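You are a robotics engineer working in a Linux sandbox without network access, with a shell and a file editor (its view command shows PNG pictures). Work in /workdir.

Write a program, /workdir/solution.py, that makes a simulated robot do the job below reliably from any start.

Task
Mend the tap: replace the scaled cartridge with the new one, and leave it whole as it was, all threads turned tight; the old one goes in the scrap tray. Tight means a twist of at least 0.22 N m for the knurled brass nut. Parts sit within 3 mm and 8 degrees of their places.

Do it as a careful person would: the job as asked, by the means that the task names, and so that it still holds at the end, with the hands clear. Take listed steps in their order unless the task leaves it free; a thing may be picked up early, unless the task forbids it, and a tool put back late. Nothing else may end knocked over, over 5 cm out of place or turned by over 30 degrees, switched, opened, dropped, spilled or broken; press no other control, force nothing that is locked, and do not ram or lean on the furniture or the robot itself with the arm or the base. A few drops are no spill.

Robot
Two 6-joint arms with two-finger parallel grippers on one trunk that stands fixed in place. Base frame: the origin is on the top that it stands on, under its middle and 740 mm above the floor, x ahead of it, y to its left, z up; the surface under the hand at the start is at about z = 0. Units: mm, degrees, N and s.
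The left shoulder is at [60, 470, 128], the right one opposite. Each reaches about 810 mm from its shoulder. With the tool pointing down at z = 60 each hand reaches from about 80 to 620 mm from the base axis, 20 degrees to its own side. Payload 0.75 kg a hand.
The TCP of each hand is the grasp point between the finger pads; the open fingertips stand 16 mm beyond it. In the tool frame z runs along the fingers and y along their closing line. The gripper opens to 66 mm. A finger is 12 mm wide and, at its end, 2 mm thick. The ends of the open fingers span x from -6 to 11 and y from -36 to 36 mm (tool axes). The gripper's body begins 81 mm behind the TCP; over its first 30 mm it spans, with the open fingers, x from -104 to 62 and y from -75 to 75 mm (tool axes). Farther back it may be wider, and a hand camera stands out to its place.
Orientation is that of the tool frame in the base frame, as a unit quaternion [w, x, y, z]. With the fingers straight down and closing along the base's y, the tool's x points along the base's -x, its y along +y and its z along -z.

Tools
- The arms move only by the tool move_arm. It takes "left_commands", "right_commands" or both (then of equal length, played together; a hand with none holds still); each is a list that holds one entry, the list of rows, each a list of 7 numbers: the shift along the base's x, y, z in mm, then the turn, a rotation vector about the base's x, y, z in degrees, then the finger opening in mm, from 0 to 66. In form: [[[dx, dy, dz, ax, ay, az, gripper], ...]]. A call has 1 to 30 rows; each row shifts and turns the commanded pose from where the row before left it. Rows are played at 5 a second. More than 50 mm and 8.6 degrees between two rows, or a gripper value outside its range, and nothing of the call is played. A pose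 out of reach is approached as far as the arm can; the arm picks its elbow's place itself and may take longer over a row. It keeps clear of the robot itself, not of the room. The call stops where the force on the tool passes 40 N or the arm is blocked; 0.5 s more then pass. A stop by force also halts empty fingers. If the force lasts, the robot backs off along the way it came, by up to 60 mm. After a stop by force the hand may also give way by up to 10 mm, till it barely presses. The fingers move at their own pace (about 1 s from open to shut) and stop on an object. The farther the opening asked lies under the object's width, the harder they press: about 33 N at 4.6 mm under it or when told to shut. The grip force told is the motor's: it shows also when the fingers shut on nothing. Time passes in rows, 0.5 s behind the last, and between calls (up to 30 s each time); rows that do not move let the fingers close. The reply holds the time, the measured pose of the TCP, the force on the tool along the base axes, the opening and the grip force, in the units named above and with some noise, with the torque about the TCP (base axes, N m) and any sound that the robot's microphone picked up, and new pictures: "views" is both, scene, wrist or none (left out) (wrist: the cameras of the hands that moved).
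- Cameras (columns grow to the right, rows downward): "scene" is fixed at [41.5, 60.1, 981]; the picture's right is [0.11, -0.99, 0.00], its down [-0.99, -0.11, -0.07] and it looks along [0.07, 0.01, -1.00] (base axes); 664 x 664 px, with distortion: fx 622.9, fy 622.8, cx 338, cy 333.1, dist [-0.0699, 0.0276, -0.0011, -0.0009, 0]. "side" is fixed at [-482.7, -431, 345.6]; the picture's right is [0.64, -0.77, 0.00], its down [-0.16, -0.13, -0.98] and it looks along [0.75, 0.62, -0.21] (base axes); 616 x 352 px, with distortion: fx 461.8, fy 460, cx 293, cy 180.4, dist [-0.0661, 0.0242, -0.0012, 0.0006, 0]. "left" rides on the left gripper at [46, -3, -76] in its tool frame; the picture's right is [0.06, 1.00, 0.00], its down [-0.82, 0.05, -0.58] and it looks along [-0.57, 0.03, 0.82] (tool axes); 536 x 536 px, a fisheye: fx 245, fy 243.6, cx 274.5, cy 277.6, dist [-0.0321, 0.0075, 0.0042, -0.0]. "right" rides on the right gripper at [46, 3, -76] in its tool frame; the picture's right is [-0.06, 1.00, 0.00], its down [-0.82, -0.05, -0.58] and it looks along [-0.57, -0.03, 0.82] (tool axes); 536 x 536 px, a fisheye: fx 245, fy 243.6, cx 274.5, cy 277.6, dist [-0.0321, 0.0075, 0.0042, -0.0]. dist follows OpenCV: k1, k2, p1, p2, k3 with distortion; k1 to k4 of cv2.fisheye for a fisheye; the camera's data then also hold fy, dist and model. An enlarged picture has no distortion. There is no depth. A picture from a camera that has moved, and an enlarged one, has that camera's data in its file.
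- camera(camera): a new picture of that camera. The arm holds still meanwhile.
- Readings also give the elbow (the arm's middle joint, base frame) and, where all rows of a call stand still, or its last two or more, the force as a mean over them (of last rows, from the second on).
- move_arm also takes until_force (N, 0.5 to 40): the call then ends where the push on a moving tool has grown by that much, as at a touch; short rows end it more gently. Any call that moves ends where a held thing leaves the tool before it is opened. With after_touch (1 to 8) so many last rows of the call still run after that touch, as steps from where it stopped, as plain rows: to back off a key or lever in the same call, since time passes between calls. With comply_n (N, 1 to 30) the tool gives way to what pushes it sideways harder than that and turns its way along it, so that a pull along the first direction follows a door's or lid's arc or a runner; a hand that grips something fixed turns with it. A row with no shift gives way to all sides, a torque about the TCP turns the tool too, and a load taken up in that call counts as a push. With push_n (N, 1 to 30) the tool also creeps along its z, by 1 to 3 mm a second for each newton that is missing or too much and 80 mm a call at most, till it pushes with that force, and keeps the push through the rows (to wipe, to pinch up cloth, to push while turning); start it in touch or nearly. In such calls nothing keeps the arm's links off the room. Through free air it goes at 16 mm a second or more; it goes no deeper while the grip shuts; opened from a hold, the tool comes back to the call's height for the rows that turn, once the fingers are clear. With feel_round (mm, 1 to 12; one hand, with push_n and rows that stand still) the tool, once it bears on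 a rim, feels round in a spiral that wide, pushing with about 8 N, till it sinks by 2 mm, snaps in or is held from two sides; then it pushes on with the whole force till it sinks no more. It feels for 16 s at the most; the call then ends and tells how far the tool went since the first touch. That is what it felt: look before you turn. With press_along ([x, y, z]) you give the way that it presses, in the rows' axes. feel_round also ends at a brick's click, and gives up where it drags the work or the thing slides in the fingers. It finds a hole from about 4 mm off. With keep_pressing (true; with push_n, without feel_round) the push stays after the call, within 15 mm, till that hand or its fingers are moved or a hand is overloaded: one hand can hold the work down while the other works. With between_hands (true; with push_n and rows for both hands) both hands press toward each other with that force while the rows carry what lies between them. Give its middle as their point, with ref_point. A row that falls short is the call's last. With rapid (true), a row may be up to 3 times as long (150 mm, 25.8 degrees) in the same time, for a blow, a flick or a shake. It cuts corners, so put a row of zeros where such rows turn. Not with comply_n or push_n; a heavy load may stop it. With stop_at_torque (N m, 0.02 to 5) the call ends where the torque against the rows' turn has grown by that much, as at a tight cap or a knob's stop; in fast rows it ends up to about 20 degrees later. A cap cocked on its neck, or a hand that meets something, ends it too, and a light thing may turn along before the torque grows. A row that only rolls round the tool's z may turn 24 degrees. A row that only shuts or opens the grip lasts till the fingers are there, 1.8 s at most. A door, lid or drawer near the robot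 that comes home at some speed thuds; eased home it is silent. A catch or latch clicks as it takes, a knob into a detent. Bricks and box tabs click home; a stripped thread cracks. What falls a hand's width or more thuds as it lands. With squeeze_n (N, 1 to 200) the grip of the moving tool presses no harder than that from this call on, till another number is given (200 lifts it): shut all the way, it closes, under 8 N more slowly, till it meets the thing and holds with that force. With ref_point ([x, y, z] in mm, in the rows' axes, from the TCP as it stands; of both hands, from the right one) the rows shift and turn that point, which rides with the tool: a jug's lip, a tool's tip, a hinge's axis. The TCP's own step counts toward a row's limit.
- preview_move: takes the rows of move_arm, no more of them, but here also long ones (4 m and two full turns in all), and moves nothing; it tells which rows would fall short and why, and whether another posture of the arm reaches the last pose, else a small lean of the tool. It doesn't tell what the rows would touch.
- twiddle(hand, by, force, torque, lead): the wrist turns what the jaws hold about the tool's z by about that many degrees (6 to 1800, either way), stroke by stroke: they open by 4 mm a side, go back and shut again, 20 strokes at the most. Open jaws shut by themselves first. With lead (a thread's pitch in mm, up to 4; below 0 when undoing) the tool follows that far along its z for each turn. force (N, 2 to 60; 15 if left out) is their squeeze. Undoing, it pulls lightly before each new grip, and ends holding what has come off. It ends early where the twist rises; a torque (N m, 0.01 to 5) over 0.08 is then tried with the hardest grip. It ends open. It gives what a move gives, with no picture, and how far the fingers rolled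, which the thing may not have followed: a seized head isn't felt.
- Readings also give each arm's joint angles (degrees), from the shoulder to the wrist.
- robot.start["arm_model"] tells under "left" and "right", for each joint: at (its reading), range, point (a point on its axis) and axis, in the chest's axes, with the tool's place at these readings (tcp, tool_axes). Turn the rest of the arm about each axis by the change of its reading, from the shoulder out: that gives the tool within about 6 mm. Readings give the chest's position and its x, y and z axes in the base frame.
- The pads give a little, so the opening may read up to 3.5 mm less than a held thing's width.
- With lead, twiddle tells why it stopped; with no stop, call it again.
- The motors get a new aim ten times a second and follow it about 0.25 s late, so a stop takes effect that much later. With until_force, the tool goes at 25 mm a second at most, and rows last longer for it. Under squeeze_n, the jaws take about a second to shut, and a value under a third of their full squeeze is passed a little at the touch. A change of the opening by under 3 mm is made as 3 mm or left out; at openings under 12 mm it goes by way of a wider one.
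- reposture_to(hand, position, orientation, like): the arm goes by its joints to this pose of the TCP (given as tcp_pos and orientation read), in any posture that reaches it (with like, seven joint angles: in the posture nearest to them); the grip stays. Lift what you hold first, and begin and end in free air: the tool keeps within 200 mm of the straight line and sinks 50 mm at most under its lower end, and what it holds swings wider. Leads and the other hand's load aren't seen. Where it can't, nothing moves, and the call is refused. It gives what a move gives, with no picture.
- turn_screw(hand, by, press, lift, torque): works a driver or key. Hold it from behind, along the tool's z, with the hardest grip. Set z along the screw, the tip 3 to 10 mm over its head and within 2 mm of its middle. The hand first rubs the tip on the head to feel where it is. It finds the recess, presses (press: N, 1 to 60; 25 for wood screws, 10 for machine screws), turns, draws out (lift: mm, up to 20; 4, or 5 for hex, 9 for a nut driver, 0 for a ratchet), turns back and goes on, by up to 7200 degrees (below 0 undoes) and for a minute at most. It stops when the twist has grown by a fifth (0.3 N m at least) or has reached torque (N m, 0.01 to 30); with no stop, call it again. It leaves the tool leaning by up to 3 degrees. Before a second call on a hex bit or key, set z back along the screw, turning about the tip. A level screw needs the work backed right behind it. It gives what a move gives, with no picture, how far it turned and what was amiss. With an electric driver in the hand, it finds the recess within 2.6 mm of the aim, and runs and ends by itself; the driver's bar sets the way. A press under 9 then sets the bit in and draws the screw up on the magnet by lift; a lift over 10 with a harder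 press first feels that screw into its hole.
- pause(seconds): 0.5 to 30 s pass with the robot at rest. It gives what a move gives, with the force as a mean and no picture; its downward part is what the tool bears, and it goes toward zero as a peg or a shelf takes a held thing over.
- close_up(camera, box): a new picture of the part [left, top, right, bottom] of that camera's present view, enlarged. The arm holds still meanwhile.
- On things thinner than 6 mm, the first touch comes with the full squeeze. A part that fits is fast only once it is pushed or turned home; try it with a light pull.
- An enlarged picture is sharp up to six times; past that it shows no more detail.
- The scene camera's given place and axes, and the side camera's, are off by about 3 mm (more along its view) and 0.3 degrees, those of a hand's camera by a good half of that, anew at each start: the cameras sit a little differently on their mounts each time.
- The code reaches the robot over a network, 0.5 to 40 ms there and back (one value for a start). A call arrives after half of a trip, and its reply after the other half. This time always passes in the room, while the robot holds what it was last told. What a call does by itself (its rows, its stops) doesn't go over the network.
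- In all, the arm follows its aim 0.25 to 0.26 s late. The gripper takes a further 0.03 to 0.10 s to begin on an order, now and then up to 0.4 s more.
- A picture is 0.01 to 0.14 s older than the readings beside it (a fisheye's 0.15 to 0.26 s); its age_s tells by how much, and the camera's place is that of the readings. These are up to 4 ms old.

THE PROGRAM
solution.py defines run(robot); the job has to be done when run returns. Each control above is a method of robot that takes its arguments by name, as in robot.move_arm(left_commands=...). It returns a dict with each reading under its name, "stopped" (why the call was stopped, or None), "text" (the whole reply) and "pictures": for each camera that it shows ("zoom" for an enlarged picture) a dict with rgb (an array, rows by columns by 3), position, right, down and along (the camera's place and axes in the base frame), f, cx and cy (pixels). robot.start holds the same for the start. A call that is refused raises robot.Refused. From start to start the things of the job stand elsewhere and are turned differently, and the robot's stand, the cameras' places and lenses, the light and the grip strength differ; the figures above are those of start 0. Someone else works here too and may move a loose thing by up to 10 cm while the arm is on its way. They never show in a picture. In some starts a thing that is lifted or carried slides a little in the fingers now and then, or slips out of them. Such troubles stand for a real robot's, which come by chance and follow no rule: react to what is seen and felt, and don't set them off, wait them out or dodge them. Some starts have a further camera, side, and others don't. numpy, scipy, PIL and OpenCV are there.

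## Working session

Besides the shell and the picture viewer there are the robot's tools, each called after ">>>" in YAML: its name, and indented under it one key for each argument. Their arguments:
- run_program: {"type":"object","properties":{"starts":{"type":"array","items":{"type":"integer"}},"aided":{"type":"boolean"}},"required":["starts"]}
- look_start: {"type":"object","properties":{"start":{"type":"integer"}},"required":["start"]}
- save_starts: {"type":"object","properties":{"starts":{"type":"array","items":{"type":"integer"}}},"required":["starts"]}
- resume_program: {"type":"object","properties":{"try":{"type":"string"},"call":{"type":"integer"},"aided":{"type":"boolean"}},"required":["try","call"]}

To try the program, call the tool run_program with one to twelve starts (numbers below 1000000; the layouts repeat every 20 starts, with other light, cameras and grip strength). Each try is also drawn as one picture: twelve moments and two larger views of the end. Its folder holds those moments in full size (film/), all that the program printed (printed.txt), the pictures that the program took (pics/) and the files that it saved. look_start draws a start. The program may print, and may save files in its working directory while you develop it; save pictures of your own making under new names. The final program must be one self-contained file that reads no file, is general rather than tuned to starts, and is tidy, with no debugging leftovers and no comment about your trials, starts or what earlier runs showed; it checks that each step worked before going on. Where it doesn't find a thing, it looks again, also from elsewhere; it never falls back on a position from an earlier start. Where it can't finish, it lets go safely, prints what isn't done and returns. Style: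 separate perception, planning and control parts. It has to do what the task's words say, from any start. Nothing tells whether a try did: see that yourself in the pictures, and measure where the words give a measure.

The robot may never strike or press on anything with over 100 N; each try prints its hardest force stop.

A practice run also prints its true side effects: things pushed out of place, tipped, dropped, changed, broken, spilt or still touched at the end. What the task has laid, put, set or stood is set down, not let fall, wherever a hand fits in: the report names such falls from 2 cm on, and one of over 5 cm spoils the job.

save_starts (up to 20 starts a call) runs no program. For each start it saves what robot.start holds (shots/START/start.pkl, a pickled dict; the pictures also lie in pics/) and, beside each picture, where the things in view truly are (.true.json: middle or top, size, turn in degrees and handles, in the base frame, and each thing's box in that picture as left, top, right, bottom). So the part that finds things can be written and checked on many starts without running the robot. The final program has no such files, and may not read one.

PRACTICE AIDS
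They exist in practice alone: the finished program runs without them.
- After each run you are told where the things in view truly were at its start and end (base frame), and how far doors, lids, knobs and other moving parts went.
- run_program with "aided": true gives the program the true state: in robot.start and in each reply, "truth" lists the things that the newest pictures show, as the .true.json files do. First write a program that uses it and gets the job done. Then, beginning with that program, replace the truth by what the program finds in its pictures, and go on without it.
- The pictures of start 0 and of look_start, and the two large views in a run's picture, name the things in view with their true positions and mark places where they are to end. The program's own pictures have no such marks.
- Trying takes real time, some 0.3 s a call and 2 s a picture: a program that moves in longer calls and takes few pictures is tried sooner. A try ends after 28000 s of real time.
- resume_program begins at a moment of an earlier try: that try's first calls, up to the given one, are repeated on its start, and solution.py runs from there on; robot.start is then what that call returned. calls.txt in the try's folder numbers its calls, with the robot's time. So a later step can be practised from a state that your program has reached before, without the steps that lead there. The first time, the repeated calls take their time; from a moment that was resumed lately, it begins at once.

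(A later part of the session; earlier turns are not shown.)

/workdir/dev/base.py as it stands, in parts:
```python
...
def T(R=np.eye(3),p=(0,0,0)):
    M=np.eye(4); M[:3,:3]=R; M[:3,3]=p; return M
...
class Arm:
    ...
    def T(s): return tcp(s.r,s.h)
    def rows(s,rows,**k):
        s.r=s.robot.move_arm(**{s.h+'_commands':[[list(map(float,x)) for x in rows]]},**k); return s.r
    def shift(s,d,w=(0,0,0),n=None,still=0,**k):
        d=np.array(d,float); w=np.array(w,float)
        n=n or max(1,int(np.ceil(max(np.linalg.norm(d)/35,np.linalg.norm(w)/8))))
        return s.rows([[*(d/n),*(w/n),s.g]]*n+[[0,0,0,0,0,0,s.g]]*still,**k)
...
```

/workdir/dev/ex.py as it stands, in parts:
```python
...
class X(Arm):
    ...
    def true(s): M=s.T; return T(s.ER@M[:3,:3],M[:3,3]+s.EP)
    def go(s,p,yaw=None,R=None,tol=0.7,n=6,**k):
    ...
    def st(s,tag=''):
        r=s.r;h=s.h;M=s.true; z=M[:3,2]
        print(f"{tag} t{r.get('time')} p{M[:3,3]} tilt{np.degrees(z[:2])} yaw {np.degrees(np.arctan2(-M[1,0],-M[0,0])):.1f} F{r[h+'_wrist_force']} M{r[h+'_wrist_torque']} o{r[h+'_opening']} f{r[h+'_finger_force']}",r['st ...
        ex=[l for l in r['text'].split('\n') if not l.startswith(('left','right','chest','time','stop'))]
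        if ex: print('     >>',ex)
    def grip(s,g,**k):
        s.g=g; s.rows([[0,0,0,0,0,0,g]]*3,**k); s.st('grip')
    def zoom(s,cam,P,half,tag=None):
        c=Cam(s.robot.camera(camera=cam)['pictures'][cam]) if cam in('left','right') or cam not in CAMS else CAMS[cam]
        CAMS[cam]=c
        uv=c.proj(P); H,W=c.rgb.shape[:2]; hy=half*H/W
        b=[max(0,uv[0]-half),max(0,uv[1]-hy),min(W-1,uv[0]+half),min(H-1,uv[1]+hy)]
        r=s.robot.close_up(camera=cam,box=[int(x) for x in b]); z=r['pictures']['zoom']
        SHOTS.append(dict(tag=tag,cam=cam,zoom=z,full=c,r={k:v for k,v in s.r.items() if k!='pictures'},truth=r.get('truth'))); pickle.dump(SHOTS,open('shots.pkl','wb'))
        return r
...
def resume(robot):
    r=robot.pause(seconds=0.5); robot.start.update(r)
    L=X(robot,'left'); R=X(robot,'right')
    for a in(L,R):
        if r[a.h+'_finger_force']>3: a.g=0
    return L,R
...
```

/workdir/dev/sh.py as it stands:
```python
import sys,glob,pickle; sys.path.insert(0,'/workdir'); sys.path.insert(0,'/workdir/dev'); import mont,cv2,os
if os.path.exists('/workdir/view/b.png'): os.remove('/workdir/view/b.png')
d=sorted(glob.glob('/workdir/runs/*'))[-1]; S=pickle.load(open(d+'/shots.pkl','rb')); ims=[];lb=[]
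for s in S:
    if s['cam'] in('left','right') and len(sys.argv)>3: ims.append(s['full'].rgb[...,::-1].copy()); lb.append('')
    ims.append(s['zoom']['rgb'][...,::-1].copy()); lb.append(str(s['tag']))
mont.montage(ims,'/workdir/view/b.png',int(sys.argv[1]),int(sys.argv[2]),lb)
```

```bash
cd /workdir; tail -2 runs/015_start4/calls.txt; cat > solution.py <<'EOF'
import sys; sys.path.insert(0,'/workdir/dev')
from ex import *
def get(robot,name):
    for t in robot.camera(camera='side')['truth']+robot.camera(camera='scene')['truth']:
        if name in t['name'] and 'centre' in t: return t
def pr(robot,name):
    t=get(robot,name); print('    T',name,t and (t['centre'],t['yaw'],t['tilt'],t['foot_top_z'])); return t
def circle(L,r,turns=1,n=8,**k):
    a=np.linspace(0,2*np.pi*turns,n*turns+1); P=np.r_[[[0,0]],r*np.c_[np.cos(a),np.sin(a)],[[0,0]]]
    L.rows([[*d,0,0,0,0,L.g] for d in np.diff(P,axis=0)],**k); L.st('circle')
def run(robot):
    L,R=resume(robot); x,y=221,50; L.g=66
    L.shift([0,0,70]); L.go([108,68,170],85,n=1); L.go([108,68,90],85,n=3); L.go([108,68,42],85,n=4); L.grip(0)
    L.shift([0,0,150]); L.go([x,y,190],85,n=4)
    L.zoom('left',L.T[:3,3]+[0,0,-10],120,'dome above')
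    t=pr(robot,'dome'); off=np.array(t['centre'])[:2]-L.true[:2,3]; print(off)
    L.go([x-off[0],y-off[1],152],85); pr(robot,'dome')
    L.shift([0,0,-60],n=20,until_force=6); L.st('down'); pr(robot,'dome')
    circle(L,3,push_n=3); pr(robot,'dome')
    L.zoom('side',[x,y,95],40,'dome down')
    for i in range(6):
        L.shift([0,0,-2],still=2); L.st('push'); pr(robot,'dome')
    L.shift([0,0,10],still=2); L.st('back')
    L.grip(66); L.shift([0,0,90]); pr(robot,'dome')
    L.go([109,150,190],80,n=1); L.go([109,150,70],80,n=3);  L.zoom('left',[112,156,25],120,'lever parked'); L.go([106,150,19],79,n=4); L.grip(0)
    L.shift([0,0,160]); L.go([x,y,185],85,n=4)
    L.zoom('left',L.T[:3,3]+[0,0,-10],130,'lever above')
    t=pr(robot,'lever')
EOF
```

```text
399 738.0 s camera
400 739.3 s move_arm
```

>>> resume_program:
  try: "runs/015_start4"
  call: 400
  aided: true

```text
start 4: the program ran to its end; ended at 793 s after 73 calls; force stops 0; side effects: tap lever is still touched; picture: runs/017_start4/film.png
truly, at the start (base frame, mm): cartridge middle [280.0, -47.0, 43.0], turned -145.0 degrees; chrome dome cover middle [221.0, 50.0, 87.0], turned -180.0 degrees; chrome tap lever middle [221.0, 82.0, 135.0], turned -180.0 degrees; scrap tray top [211.0, -273.0, 4.0], turned -92.0 degrees; tap leaflet middle [439.0, 258.0, 133.0], turned -83.0 degrees; scrap tray middle [211.0, -273.0, 15.0], turned -92.0 degrees
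truly, at the end (base frame, mm): cartridge middle [280.0, -47.0, 43.0], turned -145.0 degrees; knurled brass nut middle [221.0, 50.0, 88.0], turned -145.0 degrees; chrome dome cover middle [221.0, 50.0, 87.0], turned 179.0 degrees; chrome tap lever middle [223.0, 80.0, 186.0], turned 178.0 degrees; scaled cartridge middle [221.0, 49.0, 91.0], turned 180.0 degrees; scrap tray top [211.0, -273.0, 4.0], turned -92.0 degrees; scrap tray middle [211.0, -273.0, 15.0], turned -92.0 degrees; tap leaflet middle [439.0, 258.0, 133.0], turned -83.0 degrees
0, 50.0, 140.0], 180.0, 1, [110.0, 169.0])
down t762.8 p[221.4  50.1 100.7] tilt[ 0.22 -0.24] yaw 85.2 F[-0.4, -0.2, 3.3] M[-0.03, 0.02, -0.07] o51.8 f26.7 stopped in row 20 (left hand): the force on the tool changed by as much as was asked; the commanded pose now lies on the row's line, as far along as the tool got
    T dome ([221.0, 50.0, 88.0], 180.0, 1, [59.0, 118.0])
circle t765.4 p[221.3  49.8 100.6] tilt[ 0.13 -0.47] yaw 85.2 F[-0.3, 1.0, 10.2] M[0.26, 0.19, -0.06] o51.8 f27.5 
    T dome ([221.0, 49.0, 88.0], 180.0, 1, [59.0, 118.0])
push t766.6 p[221.2  49.7 100.5] tilt[ 0.28 -0.64] yaw 85.2 F[-0.8, 1.3, 10.5] M[0.26, 0.22, -0.04] o51.8 f26.8 
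    T dome ([221.0, 49.0, 88.0], 180.0, 1, [59.0, 118.0])
push t767.8 p[221.2  49.3 100.1] tilt[ 0.36 -0.73] yaw 85.2 F[-0.3, 2.3, 12.6] M[0.27, 0.24, 0.02] o51.7 f26.6 
    T dome ([221.0, 49.0, 88.0], 179.0, 1, [59.0, 118.0])
push t769.0 p[221.2  49.2  99.9] tilt[ 0.42 -0.98] yaw 85.2 F[-0.2, 3.0, 14.7] M[0.21, 0.18, 0.02] o51.7 f26.0 
    T dome ([221.0, 49.0, 88.0], 179.0, 1, [59.0, 117.0])
push t770.1 p[221.2  49.2  99.8] tilt[ 0.49 -1.22] yaw 85.2 F[-1.6, 4.7, 15.6] M[0.25, 0.14, 0.03] o51.7 f26.0 
    T dome ([221.0, 49.0, 88.0], 179.0, 1, [59.0, 117.0])
push t771.3 p[221.3  49.1  99.6] tilt[ 0.57 -1.31] yaw 85.2 F[-1.9, 5.2, 17.7] M[0.22, 0.16, -0.01] o51.7 f26.3 
    T dome ([221.0, 49.0, 88.0], 179.0, 1, [59.0, 117.0])
push t772.5 p[221.2  49.3  99.4] tilt[ 0.64 -1.39] yaw 85.2 F[-2.6, 7.5, 17.4] M[0.03, 0.22, 0.0] o51.7 f26.1 
     >> ['heard: snap']
    T dome ([221.0, 49.0, 88.0], 179.0, 1, [58.0, 117.0])
back t773.7 p[221.2  50.   98.8] tilt[ 0.49 -1.22] yaw 85.3 F[-2.8, 3.8, 4.1] M[-0.22, -0.13, 0.09] o51.7 f26.4 
grip t775.0 p[220.3  51.5  93.9] tilt[ 0.14 -0.15] yaw 85.3 F[-2.5, 3.2, -0.3] M[-0.07, 0.02, 0.05] o65.5 f0.0 
    T dome ([221.0, 50.0, 87.0], 179.0, 0, [58.0, 116.0])
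go(0) t777.9 p[110.5 147.8 202.4] tilt[ 0.74 -1.1 ] yaw 80.4 F[1.4, -4.5, 1.1] M[0.01, 0.06, -0.03] o65.5 f0.1 
go(2) t781.3 p[108.2 151.4  70. ] tilt[ 0.2  -0.06] yaw 79.7 F[-0.6, 0.1, 1.7] M[0.03, -0.03, 0.01] o65.5 f0.0 
go(3) t785.2 p[107.2 150.4  18.2] tilt[-0.17  0.24] yaw 78.8 F[1.7, -5.7, 1.1] M[-0.15, -0.09, -0.05] o65.9 f0.5 
grip t786.7 p[107.5 152.1  18. ] tilt[0.26 0.44] yaw 79.0 F[2.0, -2.1, 1.3] M[-0.1, -0.1, -0.01] o36.7 f27.2 
go(3) t792.7 p[221.9  49.1 186. ] tilt[ 0.13 -0.47] yaw 85.0 F[-1.0, 0.6, -1.0] M[0.05, -0.02, 0.04] o36.5 f26.4 
    T lever ([223.0, 80.0, 186.0], 178.0, 1, [167.0, 205.0])
```

```bash
cd /workdir; cat runs/017_start4/printed.txt | grep -v "stops so far: 1, the hardest at 43 N'\]" | cut -c1-220; python dev/sh.py 4 480 1
```

```text
go(0) t743.4 p[111.7  65.7 179.7] tilt[ 1.63 -1.13] yaw 85.2 F[1.4, -6.4, 1.1] M[0.08, 0.04, -0.06] o65.5 f0.1 
go(2) t746.8 p[108.6  68.5  89.5] tilt[ 0.23 -0.07] yaw 85.0 F[-0.9, -1.1, 1.6] M[-0.02, -0.01, 0.03] o65.5 f0.1 
go(2) t748.8 p[108.4  68.1  42.3] tilt[ 0.07 -0.06] yaw 85.0 F[-0.3, -0.7, 3.5] M[0.02, -0.03, 0.01] o65.5 f0.1 
grip t750.3 p[107.8  68.1  41.7] tilt[-0.09 -0.05] yaw 84.8 F[-0.5, 1.2, 3.5] M[-0.05, -0.2, 0.07] o51.8 f27.2 
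go(3) t756.1 p[220.6  49.7 190.9] tilt[-0.02 -0.3 ] yaw 84.9 F[-0.5, 2.2, -0.8] M[-0.05, -0.01, 0.04] o51.8 f27.2 
    T dome ([220.0, 49.0, 178.0], 180.0, 1, [149.0, 208.0])
[-0.6 -0.7]
go(2) t758.3 p[221.2  50.3 152. ] tilt[ 0.07 -0.06] yaw 85.0 F[0.2, -0.7, 1.9] M[0.08, 0.1, -0.02] o51.8 f27.1 
    T dome ([221.0, 50.0, 140.0], 180.0, 1, [110.0, 169.0])
down t762.8 p[221.4  50.1 100.7] tilt[ 0.22 -0.24] yaw 85.2 F[-0.4, -0.2, 3.3] M[-0.03, 0.02, -0.07] o51.8 f26.7 stopped in row 20 (left hand): the force on the tool changed by as much as was asked; the commanded pose no
    T dome ([221.0, 50.0, 88.0], 180.0, 1, [59.0, 118.0])
circle t765.4 p[221.3  49.8 100.6] tilt[ 0.13 -0.47] yaw 85.2 F[-0.3, 1.0, 10.2] M[0.26, 0.19, -0.06] o51.8 f27.5 
    T dome ([221.0, 49.0, 88.0], 180.0, 1, [59.0, 118.0])
push t766.6 p[221.2  49.7 100.5] tilt[ 0.28 -0.64] yaw 85.2 F[-0.8, 1.3, 10.5] M[0.26, 0.22, -0.04] o51.8 f26.8 
    T dome ([221.0, 49.0, 88.0], 180.0, 1, [59.0, 118.0])
push t767.8 p[221.2  49.3 100.1] tilt[ 0.36 -0.73] yaw 85.2 F[-0.3, 2.3, 12.6] M[0.27, 0.24, 0.02] o51.7 f26.6 
    T dome ([221.0, 49.0, 88.0], 179.0, 1, [59.0, 118.0])
push t769.0 p[221.2  49.2  99.9] tilt[ 0.42 -0.98] yaw 85.2 F[-0.2, 3.0, 14.7] M[0.21, 0.18, 0.02] o51.7 f26.0 
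    T dome ([221.0, 49.0, 88.0], 179.0, 1, [59.0, 117.0])
push t770.1 p[221.2  49.2  99.8] tilt[ 0.49 -1.22] yaw 85.2 F[-1.6, 4.7, 15.6] M[0.25, 0.14, 0.03] o51.7 f26.0 
    T dome ([221.0, 49.0, 88.0], 179.0, 1, [59.0, 117.0])
push t771.3 p[221.3  49.1  99.6] tilt[ 0.57 -1.31] yaw 85.2 F[-1.9, 5.2, 17.7] M[0.22, 0.16, -0.01] o51.7 f26.3 
    T dome ([221.0, 49.0, 88.0], 179.0, 1, [59.0, 117.0])
push t772.5 p[221.2  49.3  99.4] tilt[ 0.64 -1.39] yaw 85.2 F[-2.6, 7.5, 17.4] M[0.03, 0.22, 0.0] o51.7 f26.1 
     >> ['heard: snap']
    T dome ([221.0, 49.0, 88.0], 179.0, 1, [58.0, 117.0])
back t773.7 p[221.2  50.   98.8] tilt[ 0.49 -1.22] yaw 85.3 F[-2.8, 3.8, 4.1] M[-0.22, -0.13, 0.09] o51.7 f26.4 
grip t775.0 p[220.3  51.5  93.9] tilt[ 0.14 -0.15] yaw 85.3 F[-2.5, 3.2, -0.3] M[-0.07, 0.02, 0.05] o65.5 f0.0 
    T dome ([221.0, 50.0, 87.0], 179.0, 0, [58.0, 116.0])
go(0) t777.9 p[110.5 147.8 202.4] tilt[ 0.74 -1.1 ] yaw 80.4 F[1.4, -4.5, 1.1] M[0.01, 0.06, -0.03] o65.5 f0.1 
go(2) t781.3 p[108.2 151.4  70. ] tilt[ 0.2  -0.06] yaw 79.7 F[-0.6, 0.1, 1.7] M[0.03, -0.03, 0.01] o65.5 f0.0 
go(3) t785.2 p[107.2 150.4  18.2] tilt[-0.17  0.24] yaw 78.8 F[1.7, -5.7, 1.1] M[-0.15, -0.09, -0.05] o65.9 f0.5 
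grip t786.7 p[107.5 152.1  18. ] tilt[0.26 0.44] yaw 79.0 F[2.0, -2.1, 1.3] M[-0.1, -0.1, -0.01] o36.7 f27.2 
go(3) t792.7 p[221.9  49.1 186. ] tilt[ 0.13 -0.47] yaw 85.0 F[-1.0, 0.6, -1.0] M[0.05, -0.02, 0.04] o36.5 f26.4 
    T lever ([223.0, 80.0, 186.0], 178.0, 1, [167.0, 205.0])
```

View /workdir/view/b.png

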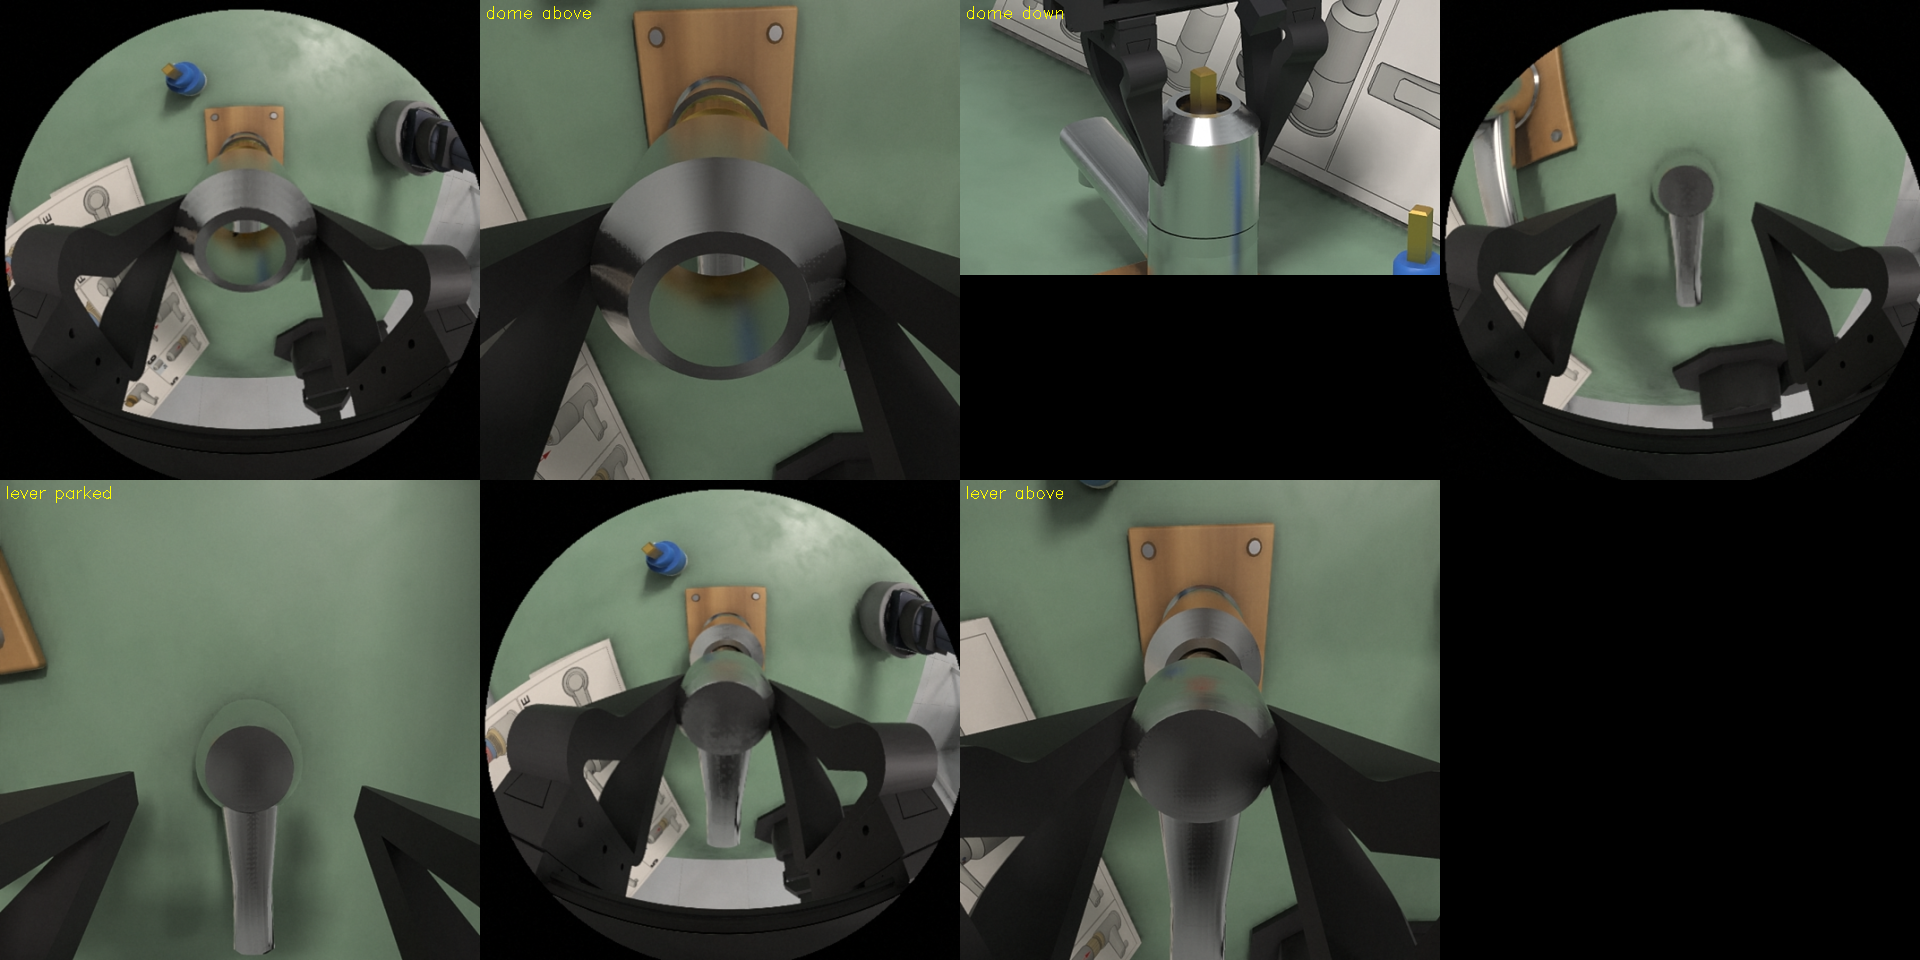

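```bash
cd /workdir; tail -6 runs/017_start4/calls.txt; cat > solution.py <<'EOF'
import sys; sys.path.insert(0,'/workdir/dev')
from ex import *
def get(robot,name):
    for t in robot.camera(camera='side')['truth']:
        if name in t['name'] and 'centre' in t: return t
def pr(robot,name):
    t=get(robot,name); print('    T',name,t and (t['centre'],t['yaw'],t['tilt'],t['foot_top_z'])); return t
def run(robot):
    L,R=resume(robot); x,y=221,50
    for dx,dy,yaw in [(0,0,87),(2,0,87),(-2,0,87),(0,3,87),(0,-1,87),(0,5,87),(0,1,81),(0,1,94),(0,1,100)]:
        print('==',dx,dy,yaw)
        L.go([x+dx,y+dy,158],yaw,n=8,tol=.6); pr(robot,'lever')
        L.shift([0,0,-24],n=12,until_force=6); L.st('down'); pr(robot,'lever')
        L.shift([0,0,162-L.true[2,3]+4],n=6); L.st('up')
    L.go([x,y+1,158],87,n=8,tol=.6); pr(robot,'lever')
    L.shift([0,0,-30],n=12,until_force=6); L.st('down'); pr(robot,'lever')
    for i in range(10):
        L.shift([0,0,-3],still=1); L.st('push'); pr(robot,'lever')
        if 'heard' in L.r['text']: break
    L.zoom('side',[x,y,125],40,'lever down')
EOF
```

```text
468 791.8 s move_arm
469 792.7 s move_arm
470 792.8 s camera
471 792.8 s close_up
472 792.8 s camera
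473 792.8 s camera
```

>>> resume_program:
  try: "runs/017_start4"
  call: 469
  aided: true

```text
start 4: the program ran to its end; ended at 905 s after 132 calls; force stops 0; side effects: tap lever is still touched; picture: runs/018_start4/film.png
truly, at the start (base frame, mm): cartridge middle [280.0, -47.0, 43.0], turned -145.0 degrees; chrome dome cover middle [221.0, 50.0, 87.0], turned -180.0 degrees; chrome tap lever middle [221.0, 82.0, 135.0], turned -180.0 degrees; scrap tray top [211.0, -273.0, 4.0], turned -92.0 degrees; tap leaflet middle [439.0, 258.0, 133.0], turned -83.0 degrees; scrap tray middle [211.0, -273.0, 15.0], turned -92.0 degrees
truly, at the end (base frame, mm): cartridge middle [280.0, -47.0, 43.0], turned -145.0 degrees; red clamp ring middle [221.0, 51.0, 94.0], turned -177.0 degrees; knurled brass nut middle [221.0, 50.0, 88.0], turned -145.0 degrees; chrome dome cover middle [221.0, 50.0, 87.0], turned 179.0 degrees; chrome tap lever middle [222.0, 62.0, 164.0], turned 177.0 degrees; scaled cartridge middle [221.0, 49.0, 91.0], turned 180.0 degrees; scrap tray top [211.0, -273.0, 4.0], turned -92.0 degrees; tap leaflet middle [439.0, 258.0, 133.0], turned -83.0 degrees; scrap tray middle [211.0, -273.0, 15.0], turned -92.0 degrees
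ked; the commanded pose now lies on the row's line, as far along as the tool got
    T lever ([214.0, 83.0, 150.0], -169.0, 2, [129.0, 170.0])
up t886.1 p[220.1  53.7 163.7] tilt[-0.31  0.79] yaw 100.0 F[-1.2, 4.8, -2.3] M[-0.08, -0.03, -0.01] o36.5 f26.8 
go(7) t893.6 p[220.5  50.5 156.6] tilt[-0.18  0.16] yaw 86.9 F[-2.0, 2.0, -2.3] M[-0.09, -0.01, -0.01] o36.5 f26.6 
    T lever ([222.0, 82.0, 156.0], 178.0, 2, [135.0, 176.0])
down t895.4 p[221.1  49.8 152.5] tilt[ 0.12 -0.34] yaw 87.0 F[-1.5, 3.4, -1.0] M[-0.05, 0.01, -0.06] o36.5 f26.7 stopped in row 6 (left hand): the force on the tool changed by as much as was asked; the commanded pose now lies on the row's line, as far along as the tool got
    T lever ([222.0, 81.0, 151.0], 178.0, 3, [131.0, 172.0])
push t896.4 p[221.6  48.9 152.7] tilt[ 0.19 -0.59] yaw 87.2 F[0.1, -2.6, 6.1] M[0.1, 0.03, 0.02] o36.5 f26.9 
    T lever ([222.0, 80.0, 151.0], 178.0, 3, [130.0, 172.0])
push t897.3 p[221.7  48.7 152.7] tilt[ 0.18 -0.91] yaw 87.1 F[0.4, -1.8, 9.5] M[0.16, 0.06, 0.01] o36.5 f26.5 
    T lever ([223.0, 80.0, 151.0], 178.0, 3, [130.0, 172.0])
push t898.2 p[221.7  48.7 152.6] tilt[ 0.4  -1.49] yaw 87.1 F[0.4, -2.0, 10.1] M[0.15, 0.04, 0.08] o36.5 f26.4 
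    T lever ([223.0, 80.0, 151.0], 178.0, 4, [129.0, 173.0])
push t899.2 p[221.7  48.7 152.7] tilt[ 0.48 -1.57] yaw 87.1 F[-0.7, 1.4, 10.8] M[0.12, 0.04, 0.0] o36.5 f26.2 
    T lever ([223.0, 80.0, 151.0], 178.0, 4, [129.0, 173.0])
push t900.1 p[221.8  48.4 152.4] tilt[ 0.55 -1.66] yaw 87.1 F[-0.8, 0.6, 15.0] M[0.24, 0.06, 0.01] o36.5 f26.0 
    T lever ([223.0, 79.0, 151.0], 178.0, 3, [130.0, 172.0])
push t901.1 p[221.8  47.4 150.7] tilt[ 0.63 -1.9 ] yaw 87.1 F[-1.3, 1.2, 15.2] M[0.2, 0.03, 0.06] o36.5 f26.1 
    T lever ([223.0, 78.0, 153.0], 178.0, 2, [133.0, 174.0])
push t902.0 p[221.9  46.9 149. ] tilt[ 0.69 -2.31] yaw 87.0 F[-0.1, -0.3, 15.1] M[0.16, 0.07, 0.03] o36.5 f26.1 
    T lever ([223.0, 75.0, 156.0], 177.0, 8, [130.0, 181.0])
push t903.0 p[221.9  46.3 147.3] tilt[ 0.76 -2.56] yaw 87.0 F[-0.3, 0.7, 15.0] M[0.14, 0.05, 0.01] o36.5 f26.9 
    T lever ([223.0, 73.0, 158.0], 177.0, 14, [127.0, 188.0])
push t903.9 p[221.8  45.9 145.2] tilt[ 0.75 -2.72] yaw 86.9 F[-0.1, -0.2, 15.7] M[0.16, 0.08, 0.01] o36.5 f26.4 
    T lever ([223.0, 70.0, 160.0], 177.0, 20, [124.0, 196.0])
push t904.9 p[221.5  45.5 142.3] tilt[ 0.75 -2.72] yaw 86.9 F[-0.5, 0.8, 15.8] M[0.07, 0.04, -0.01] o36.7 f27.3 
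    T lever ([222.0, 64.0, 163.0], 177.0, 32, [120.0, 206.0])
```

```bash
cd /workdir; cat runs/018_start4/printed.txt | grep -v "\['stops so far: 1, the hardest at 43 N'\]" | cut -c1-170
```

```text
== 0 0 87
go(7) t801.1 p[221.5  51.7 156.6] tilt[-0.01  0.47] yaw 87.2 F[-1.4, 5.0, -2.9] M[-0.1, -0.01, -0.03] o36.5 f26.7 
    T lever ([222.0, 82.0, 157.0], 180.0, 0, [138.0, 176.0])
down t803.3 p[222.6  48.5 152.1] tilt[ 0.35 -0.6 ] yaw 87.2 F[1.4, -1.7, 2.0] M[0.08, 0.04, -0.01] o36.5 f26.3 stopped in row 8 (left hand): the force on the tool changed
    T lever ([223.0, 79.0, 152.0], 179.0, 1, [134.0, 171.0])
up t805.0 p[221.6  51.  162.5] tilt[-0.08  0.56] yaw 86.8 F[-0.7, 4.3, -2.7] M[-0.05, -0.01, 0.0] o36.5 f26.4 
== 2 0 87
go(6) t810.6 p[222.6  49.8 157.4] tilt[-0.11 -0.09] yaw 87.0 F[-1.9, 2.3, -2.1] M[-0.04, -0.05, 0.01] o36.5 f26.8 
    T lever ([223.0, 80.0, 158.0], 179.0, 0, [139.0, 177.0])
down t812.8 p[224.2  48.2 152.1] tilt[ 0.1  -0.83] yaw 87.2 F[1.3, -1.8, 1.9] M[0.09, -0.01, -0.02] o36.5 f26.3 stopped in row 8 (left hand): the force on the tool change
    T lever ([224.0, 79.0, 152.0], 179.0, 1, [133.0, 171.0])
up t814.5 p[223.1  51.6 161.4] tilt[-0.26  0.4 ] yaw 87.2 F[-2.4, 3.3, -2.9] M[-0.03, -0.01, 0.06] o36.5 f26.5 
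== -2 0 87
go(5) t819.1 p[218.5  49.8 157.4] tilt[-0.27  0.08] yaw 87.0 F[2.1, -5.9, -0.6] M[-0.01, 0.0, 0.06] o36.5 f26.7 
    T lever ([219.0, 80.0, 158.0], 179.0, 1, [139.0, 177.0])
down t821.5 p[219.5  50.6 150.3] tilt[ 0.6  -0.68] yaw 86.8 F[1.2, -1.9, 1.2] M[0.0, -0.01, 0.03] o36.5 f26.3 stopped in row 9 (left hand): the force on the tool changed 
    T lever ([220.0, 81.0, 151.0], 179.0, 1, [132.0, 169.0])
up t823.2 p[219.5  51.6 161. ] tilt[0.31 0.14] yaw 86.8 F[-1.5, 3.8, -3.0] M[-0.06, -0.04, -0.03] o36.5 f26.6 
== 0 3 87
go(7) t830.6 p[221.8  53.  157.6] tilt[ 0.05 -0.09] yaw 87.0 F[0.6, -0.2, -1.4] M[0.0, 0.06, 0.09] o36.5 f26.8 
    T lever ([222.0, 84.0, 158.0], 179.0, 0, [139.0, 177.0])
down t833.0 p[221.6  51.2 150. ] tilt[ 0.34 -0.92] yaw 87.0 F[0.2, -0.5, 1.7] M[-0.01, -0.05, 0.03] o36.5 f26.4 stopped in row 9 (left hand): the force on the tool change
    T lever ([222.0, 82.0, 150.0], 179.0, 1, [131.0, 169.0])
up t834.7 p[220.9  53.7 160.2] tilt[-0.1   0.08] yaw 86.8 F[-1.3, 2.7, -3.2] M[-0.07, -0.01, -0.02] o36.5 f26.5 
== 0 -1 87
go(7) t842.1 p[220.8  48.4 157.7] tilt[-0.03 -0.01] yaw 86.9 F[-1.1, -0.8, 1.1] M[0.04, 0.03, -0.04] o36.5 f27.0 
    T lever ([221.0, 79.0, 158.0], 179.0, 0, [139.0, 177.0])
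down t843.8 p[219.8  50.8 151.5] tilt[-0.17  0.48] yaw 86.9 F[-2.5, 3.6, -0.7] M[-0.06, -0.02, -0.02] o36.5 f26.1 stopped in row 6 (left hand): the force on the tool chan
    T lever ([220.0, 81.0, 152.0], 179.0, 1, [133.0, 172.0])
up t845.5 p[219.5  51.8 161.9] tilt[-0.38  1.06] yaw 86.9 F[-1.6, 3.3, -2.1] M[-0.05, -0.04, -0.03] o36.5 f26.4 
== 0 5 87
go(5) t850.2 p[221.3  55.2 158.2] tilt[ 0.13 -0.18] yaw 87.0 F[-0.1, -0.2, -2.1] M[0.05, -0.05, 0.06] o36.5 f26.7 
    T lever ([222.0, 86.0, 159.0], 179.0, 0, [140.0, 178.0])
down t852.7 p[221.4  52.5 148.2] tilt[ 0.24 -1.32] yaw 87.0 F[-1.0, 1.5, -4.8] M[-0.14, -0.03, -0.02] o36.5 f26.2 stopped in row 10 (left hand): the force on the tool cha
    T lever ([222.0, 83.0, 148.0], 179.0, 1, [129.0, 168.0])
up t854.5 p[221.   54.2 161.9] tilt[-0.04 -0.33] yaw 86.8 F[-1.4, 3.0, -4.0] M[-0.08, 0.04, -0.02] o36.5 f25.8 
== 0 1 81
go(7) t861.9 p[220.6  50.1 156.6] tilt[-0.14 -0.05] yaw 80.9 F[1.0, -3.9, 0.2] M[-0.02, 0.03, -0.01] o36.5 f26.2 
    T lever ([225.0, 81.0, 155.0], 172.0, 2, [135.0, 176.0])
down t863.7 p[220.6  52.  150.3] tilt[ 0.03 -0.06] yaw 80.9 F[-0.4, 1.1, -1.0] M[-0.05, -0.03, 0.02] o36.5 f25.8 stopped in row 6 (left hand): the force on the tool chang
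    T lever ([225.0, 83.0, 149.0], 172.0, 2, [129.0, 170.0])
up t865.4 p[219.6  54.4 159. ] tilt[-0.44  1.04] yaw 80.8 F[-0.5, 2.1, -2.5] M[-0.08, -0.04, 0.01] o36.5 f26.0 
== 0 1 94
go(6) t871.1 p[220.7  50.6 158. ] tilt[-0.01 -0.22] yaw 94.0 F[1.9, -4.2, 0.4] M[0.02, 0.0, 0.04] o36.5 f26.1 
    T lever ([218.0, 82.0, 157.0], -175.0, 2, [136.0, 177.0])
down t873.3 p[220.5  50.7 151.1] tilt[ 0.07 -0.29] yaw 93.8 F[0.9, -1.4, 1.5] M[-0.02, 0.03, -0.01] o36.5 f26.9 stopped in row 8 (left hand): the force on the tool change
    T lever ([218.0, 82.0, 150.0], -175.0, 3, [129.0, 171.0])
up t875.0 p[219.7  53.  160.2] tilt[-0.27  0.51] yaw 93.7 F[-1.5, 1.8, -3.8] M[-0.02, 0.02, 0.04] o36.5 f26.0 
== 0 1 100
go(7) t882.4 p[219.9  51.8 157.3] tilt[-0.1   0.16] yaw 100.0 F[-1.3, 1.0, -0.9] M[-0.08, -0.03, -0.07] o36.5 f25.9 
    T lever ([214.0, 82.0, 156.0], -169.0, 2, [136.0, 176.0])
down t884.3 p[220.2  52.9 150.6] tilt[-0.03  0.24] yaw 100.2 F[-1.9, 3.9, -1.8] M[-0.1, -0.08, 0.01] o36.5 f26.4 stopped in row 7 (left hand): the force on the tool chang
    T lever ([214.0, 83.0, 150.0], -169.0, 2, [129.0, 170.0])
up t886.1 p[220.1  53.7 163.7] tilt[-0.31  0.79] yaw 100.0 F[-1.2, 4.8, -2.3] M[-0.08, -0.03, -0.01] o36.5 f26.8 
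go(7) t893.6 p[220.5  50.5 156.6] tilt[-0.18  0.16] yaw 86.9 F[-2.0, 2.0, -2.3] M[-0.09, -0.01, -0.01] o36.5 f26.6 
    T lever ([222.0, 82.0, 156.0], 178.0, 2, [135.0, 176.0])
down t895.4 p[221.1  49.8 152.5] tilt[ 0.12 -0.34] yaw 87.0 F[-1.5, 3.4, -1.0] M[-0.05, 0.01, -0.06] o36.5 f26.7 stopped in row 6 (left hand): the force on the tool chang
    T lever ([222.0, 81.0, 151.0], 178.0, 3, [131.0, 172.0])
push t896.4 p[221.6  48.9 152.7] tilt[ 0.19 -0.59] yaw 87.2 F[0.1, -2.6, 6.1] M[0.1, 0.03, 0.02] o36.5 f26.9 
    T lever ([222.0, 80.0, 151.0], 178.0, 3, [130.0, 172.0])
push t897.3 p[221.7  48.7 152.7] tilt[ 0.18 -0.91] yaw 87.1 F[0.4, -1.8, 9.5] M[0.16, 0.06, 0.01] o36.5 f26.5 
    T lever ([223.0, 80.0, 151.0], 178.0, 3, [130.0, 172.0])
push t898.2 p[221.7  48.7 152.6] tilt[ 0.4  -1.49] yaw 87.1 F[0.4, -2.0, 10.1] M[0.15, 0.04, 0.08] o36.5 f26.4 
    T lever ([223.0, 80.0, 151.0], 178.0, 4, [129.0, 173.0])
push t899.2 p[221.7  48.7 152.7] tilt[ 0.48 -1.57] yaw 87.1 F[-0.7, 1.4, 10.8] M[0.12, 0.04, 0.0] o36.5 f26.2 
    T lever ([223.0, 80.0, 151.0], 178.0, 4, [129.0, 173.0])
push t900.1 p[221.8  48.4 152.4] tilt[ 0.55 -1.66] yaw 87.1 F[-0.8, 0.6, 15.0] M[0.24, 0.06, 0.01] o36.5 f26.0 
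    T lever ([223.0, 79.0, 151.0], 178.0, 3, [130.0, 172.0])
push t901.1 p[221.8  47.4 150.7] tilt[ 0.63 -1.9 ] yaw 87.1 F[-1.3, 1.2, 15.2] M[0.2, 0.03, 0.06] o36.5 f26.1 
    T lever ([223.0, 78.0, 153.0], 178.0, 2, [133.0, 174.0])
push t902.0 p[221.9  46.9 149. ] tilt[ 0.69 -2.31] yaw 87.0 F[-0.1, -0.3, 15.1] M[0.16, 0.07, 0.03] o36.5 f26.1 
    T lever ([223.0, 75.0, 156.0], 177.0, 8, [130.0, 181.0])
push t903.0 p[221.9  46.3 147.3] tilt[ 0.76 -2.56] yaw 87.0 F[-0.3, 0.7, 15.0] M[0.14, 0.05, 0.01] o36.5 f26.9 
    T lever ([223.0, 73.0, 158.0], 177.0, 14, [127.0, 188.0])
push t903.9 p[221.8  45.9 145.2] tilt[ 0.75 -2.72] yaw 86.9 F[-0.1, -0.2, 15.7] M[0.16, 0.08, 0.01] o36.5 f26.4 
    T lever ([223.0, 70.0, 160.0], 177.0, 20, [124.0, 196.0])
push t904.9 p[221.5  45.5 142.3] tilt[ 0.75 -2.72] yaw 86.9 F[-0.5, 0.8, 15.8] M[0.07, 0.04, -0.01] o36.7 f27.3 
    T lever ([222.0, 64.0, 163.0], 177.0, 32, [120.0, 206.0])
```

```bash
cd /workdir; cat > solution.py <<'EOF'
import sys; sys.path.insert(0,'/workdir/dev')
from ex import *
def get(robot,name):
    for t in robot.camera(camera='side')['truth']:
        if name in t['name'] and 'centre' in t: return t
def pr(robot,name):
    t=get(robot,name); print('    T',name,t and (t['centre'],t['yaw'],t['tilt'],t['foot_top_z'])); return t
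def spiral(L,r,wrist,n=29,per=8,**k):
    a=np.arange(n+1)*2*np.pi/per; rr=np.minimum(r*np.arange(n+1)/(n*.7),r); rr[-1]=0
    P=rr[:,None]*np.c_[np.cos(a),np.sin(a)]; D=np.diff(P,axis=0); w=np.degrees(1/200)*wrist
    L.rows([[*d,0,d[1]*w,-d[0]*w,0,L.g] for d in D],**k); L.st('spiral')
def run(robot):
    L,R=resume(robot); x,y=221,50
    for wrist in(1,0):
      for dx,dy in [(0,1),(1.5,2),(-2,1),(0,-1)]:
        print('==',wrist,dx,dy)
        L.go([x+dx,y+dy,170],88,n=3,tol=.6); L.go([x+dx,y+dy,162],88,n=1,tol=.6); L.go([x+dx,y+dy,155],88,n=1,tol=.6);  pr(robot,'lever')
        L.shift([0,0,-10],n=10,until_force=3); L.st('down'); pr(robot,'lever')
        spiral(L,3.5,wrist,push_n=2); pr(robot,'lever')
        L.shift([0,0,172-L.true[2,3]+10],n=8); L.st('up')
EOF
```

```text
(no output)
```

>>> resume_program:
  try: "runs/017_start4"
  call: 469
  aided: true

```text
start 4: the program ran to its end; ended at 918 s after 89 calls; force stops 0; side effects: tap lever is still touched; picture: runs/019_start4/film.png
truly, at the start (base frame, mm): cartridge middle [280.0, -47.0, 43.0], turned -145.0 degrees; chrome dome cover middle [221.0, 50.0, 87.0], turned -180.0 degrees; chrome tap lever middle [221.0, 82.0, 135.0], turned -180.0 degrees; scrap tray top [211.0, -273.0, 4.0], turned -92.0 degrees; tap leaflet middle [439.0, 258.0, 133.0], turned -83.0 degrees; scrap tray middle [211.0, -273.0, 15.0], turned -92.0 degrees
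truly, at the end (base frame, mm): cartridge middle [280.0, -47.0, 43.0], turned -145.0 degrees; knurled brass nut middle [221.0, 50.0, 88.0], turned -145.0 degrees; chrome dome cover middle [221.0, 50.0, 87.0], turned 179.0 degrees; chrome tap lever middle [221.0, 82.0, 176.0], turned 180.0 degrees; scaled cartridge middle [221.0, 49.0, 91.0], turned 180.0 degrees; scrap tray top [211.0, -273.0, 4.0], turned -92.0 degrees; scrap tray middle [211.0, -273.0, 15.0], turned -92.0 degrees; tap leaflet middle [439.0, 258.0, 133.0], turned -83.0 degrees
] tilt[ 0.28 -0.36] yaw 88.0 F[0.7, -3.2, 0.8] M[0.05, 0.01, -0.05] o36.5 f26.9 
    T lever ([222.0, 83.0, 159.0], 180.0, 0, [141.0, 178.0])
down t878.2 p[222.4  52.3 150.5] tilt[ 0.35 -0.61] yaw 88.1 F[0.3, -1.3, 2.2] M[0.05, 0.03, 0.0] o36.5 f26.7 
    T lever ([222.0, 83.0, 151.0], 180.0, 1, [132.0, 170.0])
spiral t884.5 p[221.2  52.3 136.5] tilt[ 0.25 -1.17] yaw 88.0 F[-2.1, 0.6, -2.4] M[-0.08, -0.13, 0.03] o36.5 f26.6 
    T lever ([221.0, 83.0, 136.0], 180.0, 1, [117.0, 156.0])
up t886.7 p[221.6  55.2 170.9] tilt[-0.5  0.8] yaw 88.0 F[-0.5, 0.9, -4.7] M[-0.04, 0.04, -0.05] o36.5 f26.3 
== 0 -2 1
go(2) t889.5 p[220.1  48.9 171.5] tilt[ 0.35 -0.61] yaw 88.1 F[2.5, -5.2, -0.7] M[0.02, 0.05, 0.0] o36.5 f27.0 
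go(0) t890.4 p[218.9  51.8 162.3] tilt[0.21 0.04] yaw 88.1 F[2.2, -4.7, -0.1] M[-0.09, -0.01, 0.02] o36.5 f26.7 
go(0) t891.3 p[219.2  50.7 159.5] tilt[ 0.27 -0.37] yaw 88.3 F[0.9, -2.1, -0.2] M[0.05, 0.01, 0.06] o36.5 f26.7 
    T lever ([219.0, 81.0, 160.0], 180.0, 0, [141.0, 178.0])
down t893.8 p[218.2  50.8 152. ] tilt[ 0.19 -0.6 ] yaw 88.0 F[0.1, -0.6, 0.7] M[0.03, -0.02, 0.04] o36.5 f26.7 
    T lever ([218.0, 81.0, 152.0], 180.0, 0, [133.0, 171.0])
spiral t900.2 p[220.9  52.1 136.9] tilt[ 0.27 -0.69] yaw 88.1 F[2.5, -2.0, -0.3] M[0.0, 0.02, 0.0] o36.5 f26.8 
    T lever ([221.0, 83.0, 137.0], 180.0, 0, [118.0, 156.0])
up t902.3 p[218.5  53.8 169.2] tilt[-0.56  1.2 ] yaw 88.0 F[-0.3, -0.4, -3.5] M[-0.03, -0.05, -0.01] o36.5 f26.3 
== 0 0 -1
go(2) t905.1 p[220.6  48.1 172.6] tilt[ 0.11 -0.36] yaw 88.0 F[0.5, 0.1, -1.8] M[0.01, 0.04, -0.04] o36.5 f26.3 
go(0) t906.0 p[221.   47.1 168.7] tilt[ 0.34 -0.77] yaw 88.0 F[1.9, -2.8, 0.4] M[-0.01, 0.01, -0.06] o36.5 f26.1 
go(0) t906.9 p[220.2  48.7 157.8] tilt[ 0.27 -0.52] yaw 87.8 F[-0.2, 0.0, 0.9] M[-0.03, -0.03, 0.0] o36.5 f26.8 
    T lever ([220.0, 79.0, 158.0], 179.0, 0, [139.0, 177.0])
down t909.0 p[219.1  51.  152.3] tilt[0.05 0.05] yaw 88.0 F[-2.5, 4.6, -2.8] M[-0.04, -0.01, -0.02] o36.5 f26.6 stopped in row 8 (left hand): the force on the tool changed by as much as was asked; the commanded pose now lies on the row's line, as far along as the tool got
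    T lever ([219.0, 82.0, 153.0], 179.0, 0, [134.0, 171.0])
spiral t915.4 p[220.6  51.9 146.6] tilt[ 0.28 -0.2 ] yaw 88.1 F[-1.0, 3.6, -2.1] M[-0.05, 0.01, -0.01] o36.5 f26.9 
    T lever ([221.0, 83.0, 147.0], 180.0, 0, [128.0, 166.0])
up t917.5 p[221.   51.4 175.1] tilt[-0.1  0.7] yaw 88.1 F[-1.4, 3.6, -3.4] M[-0.04, 0.0, -0.01] o36.5 f26.2
```

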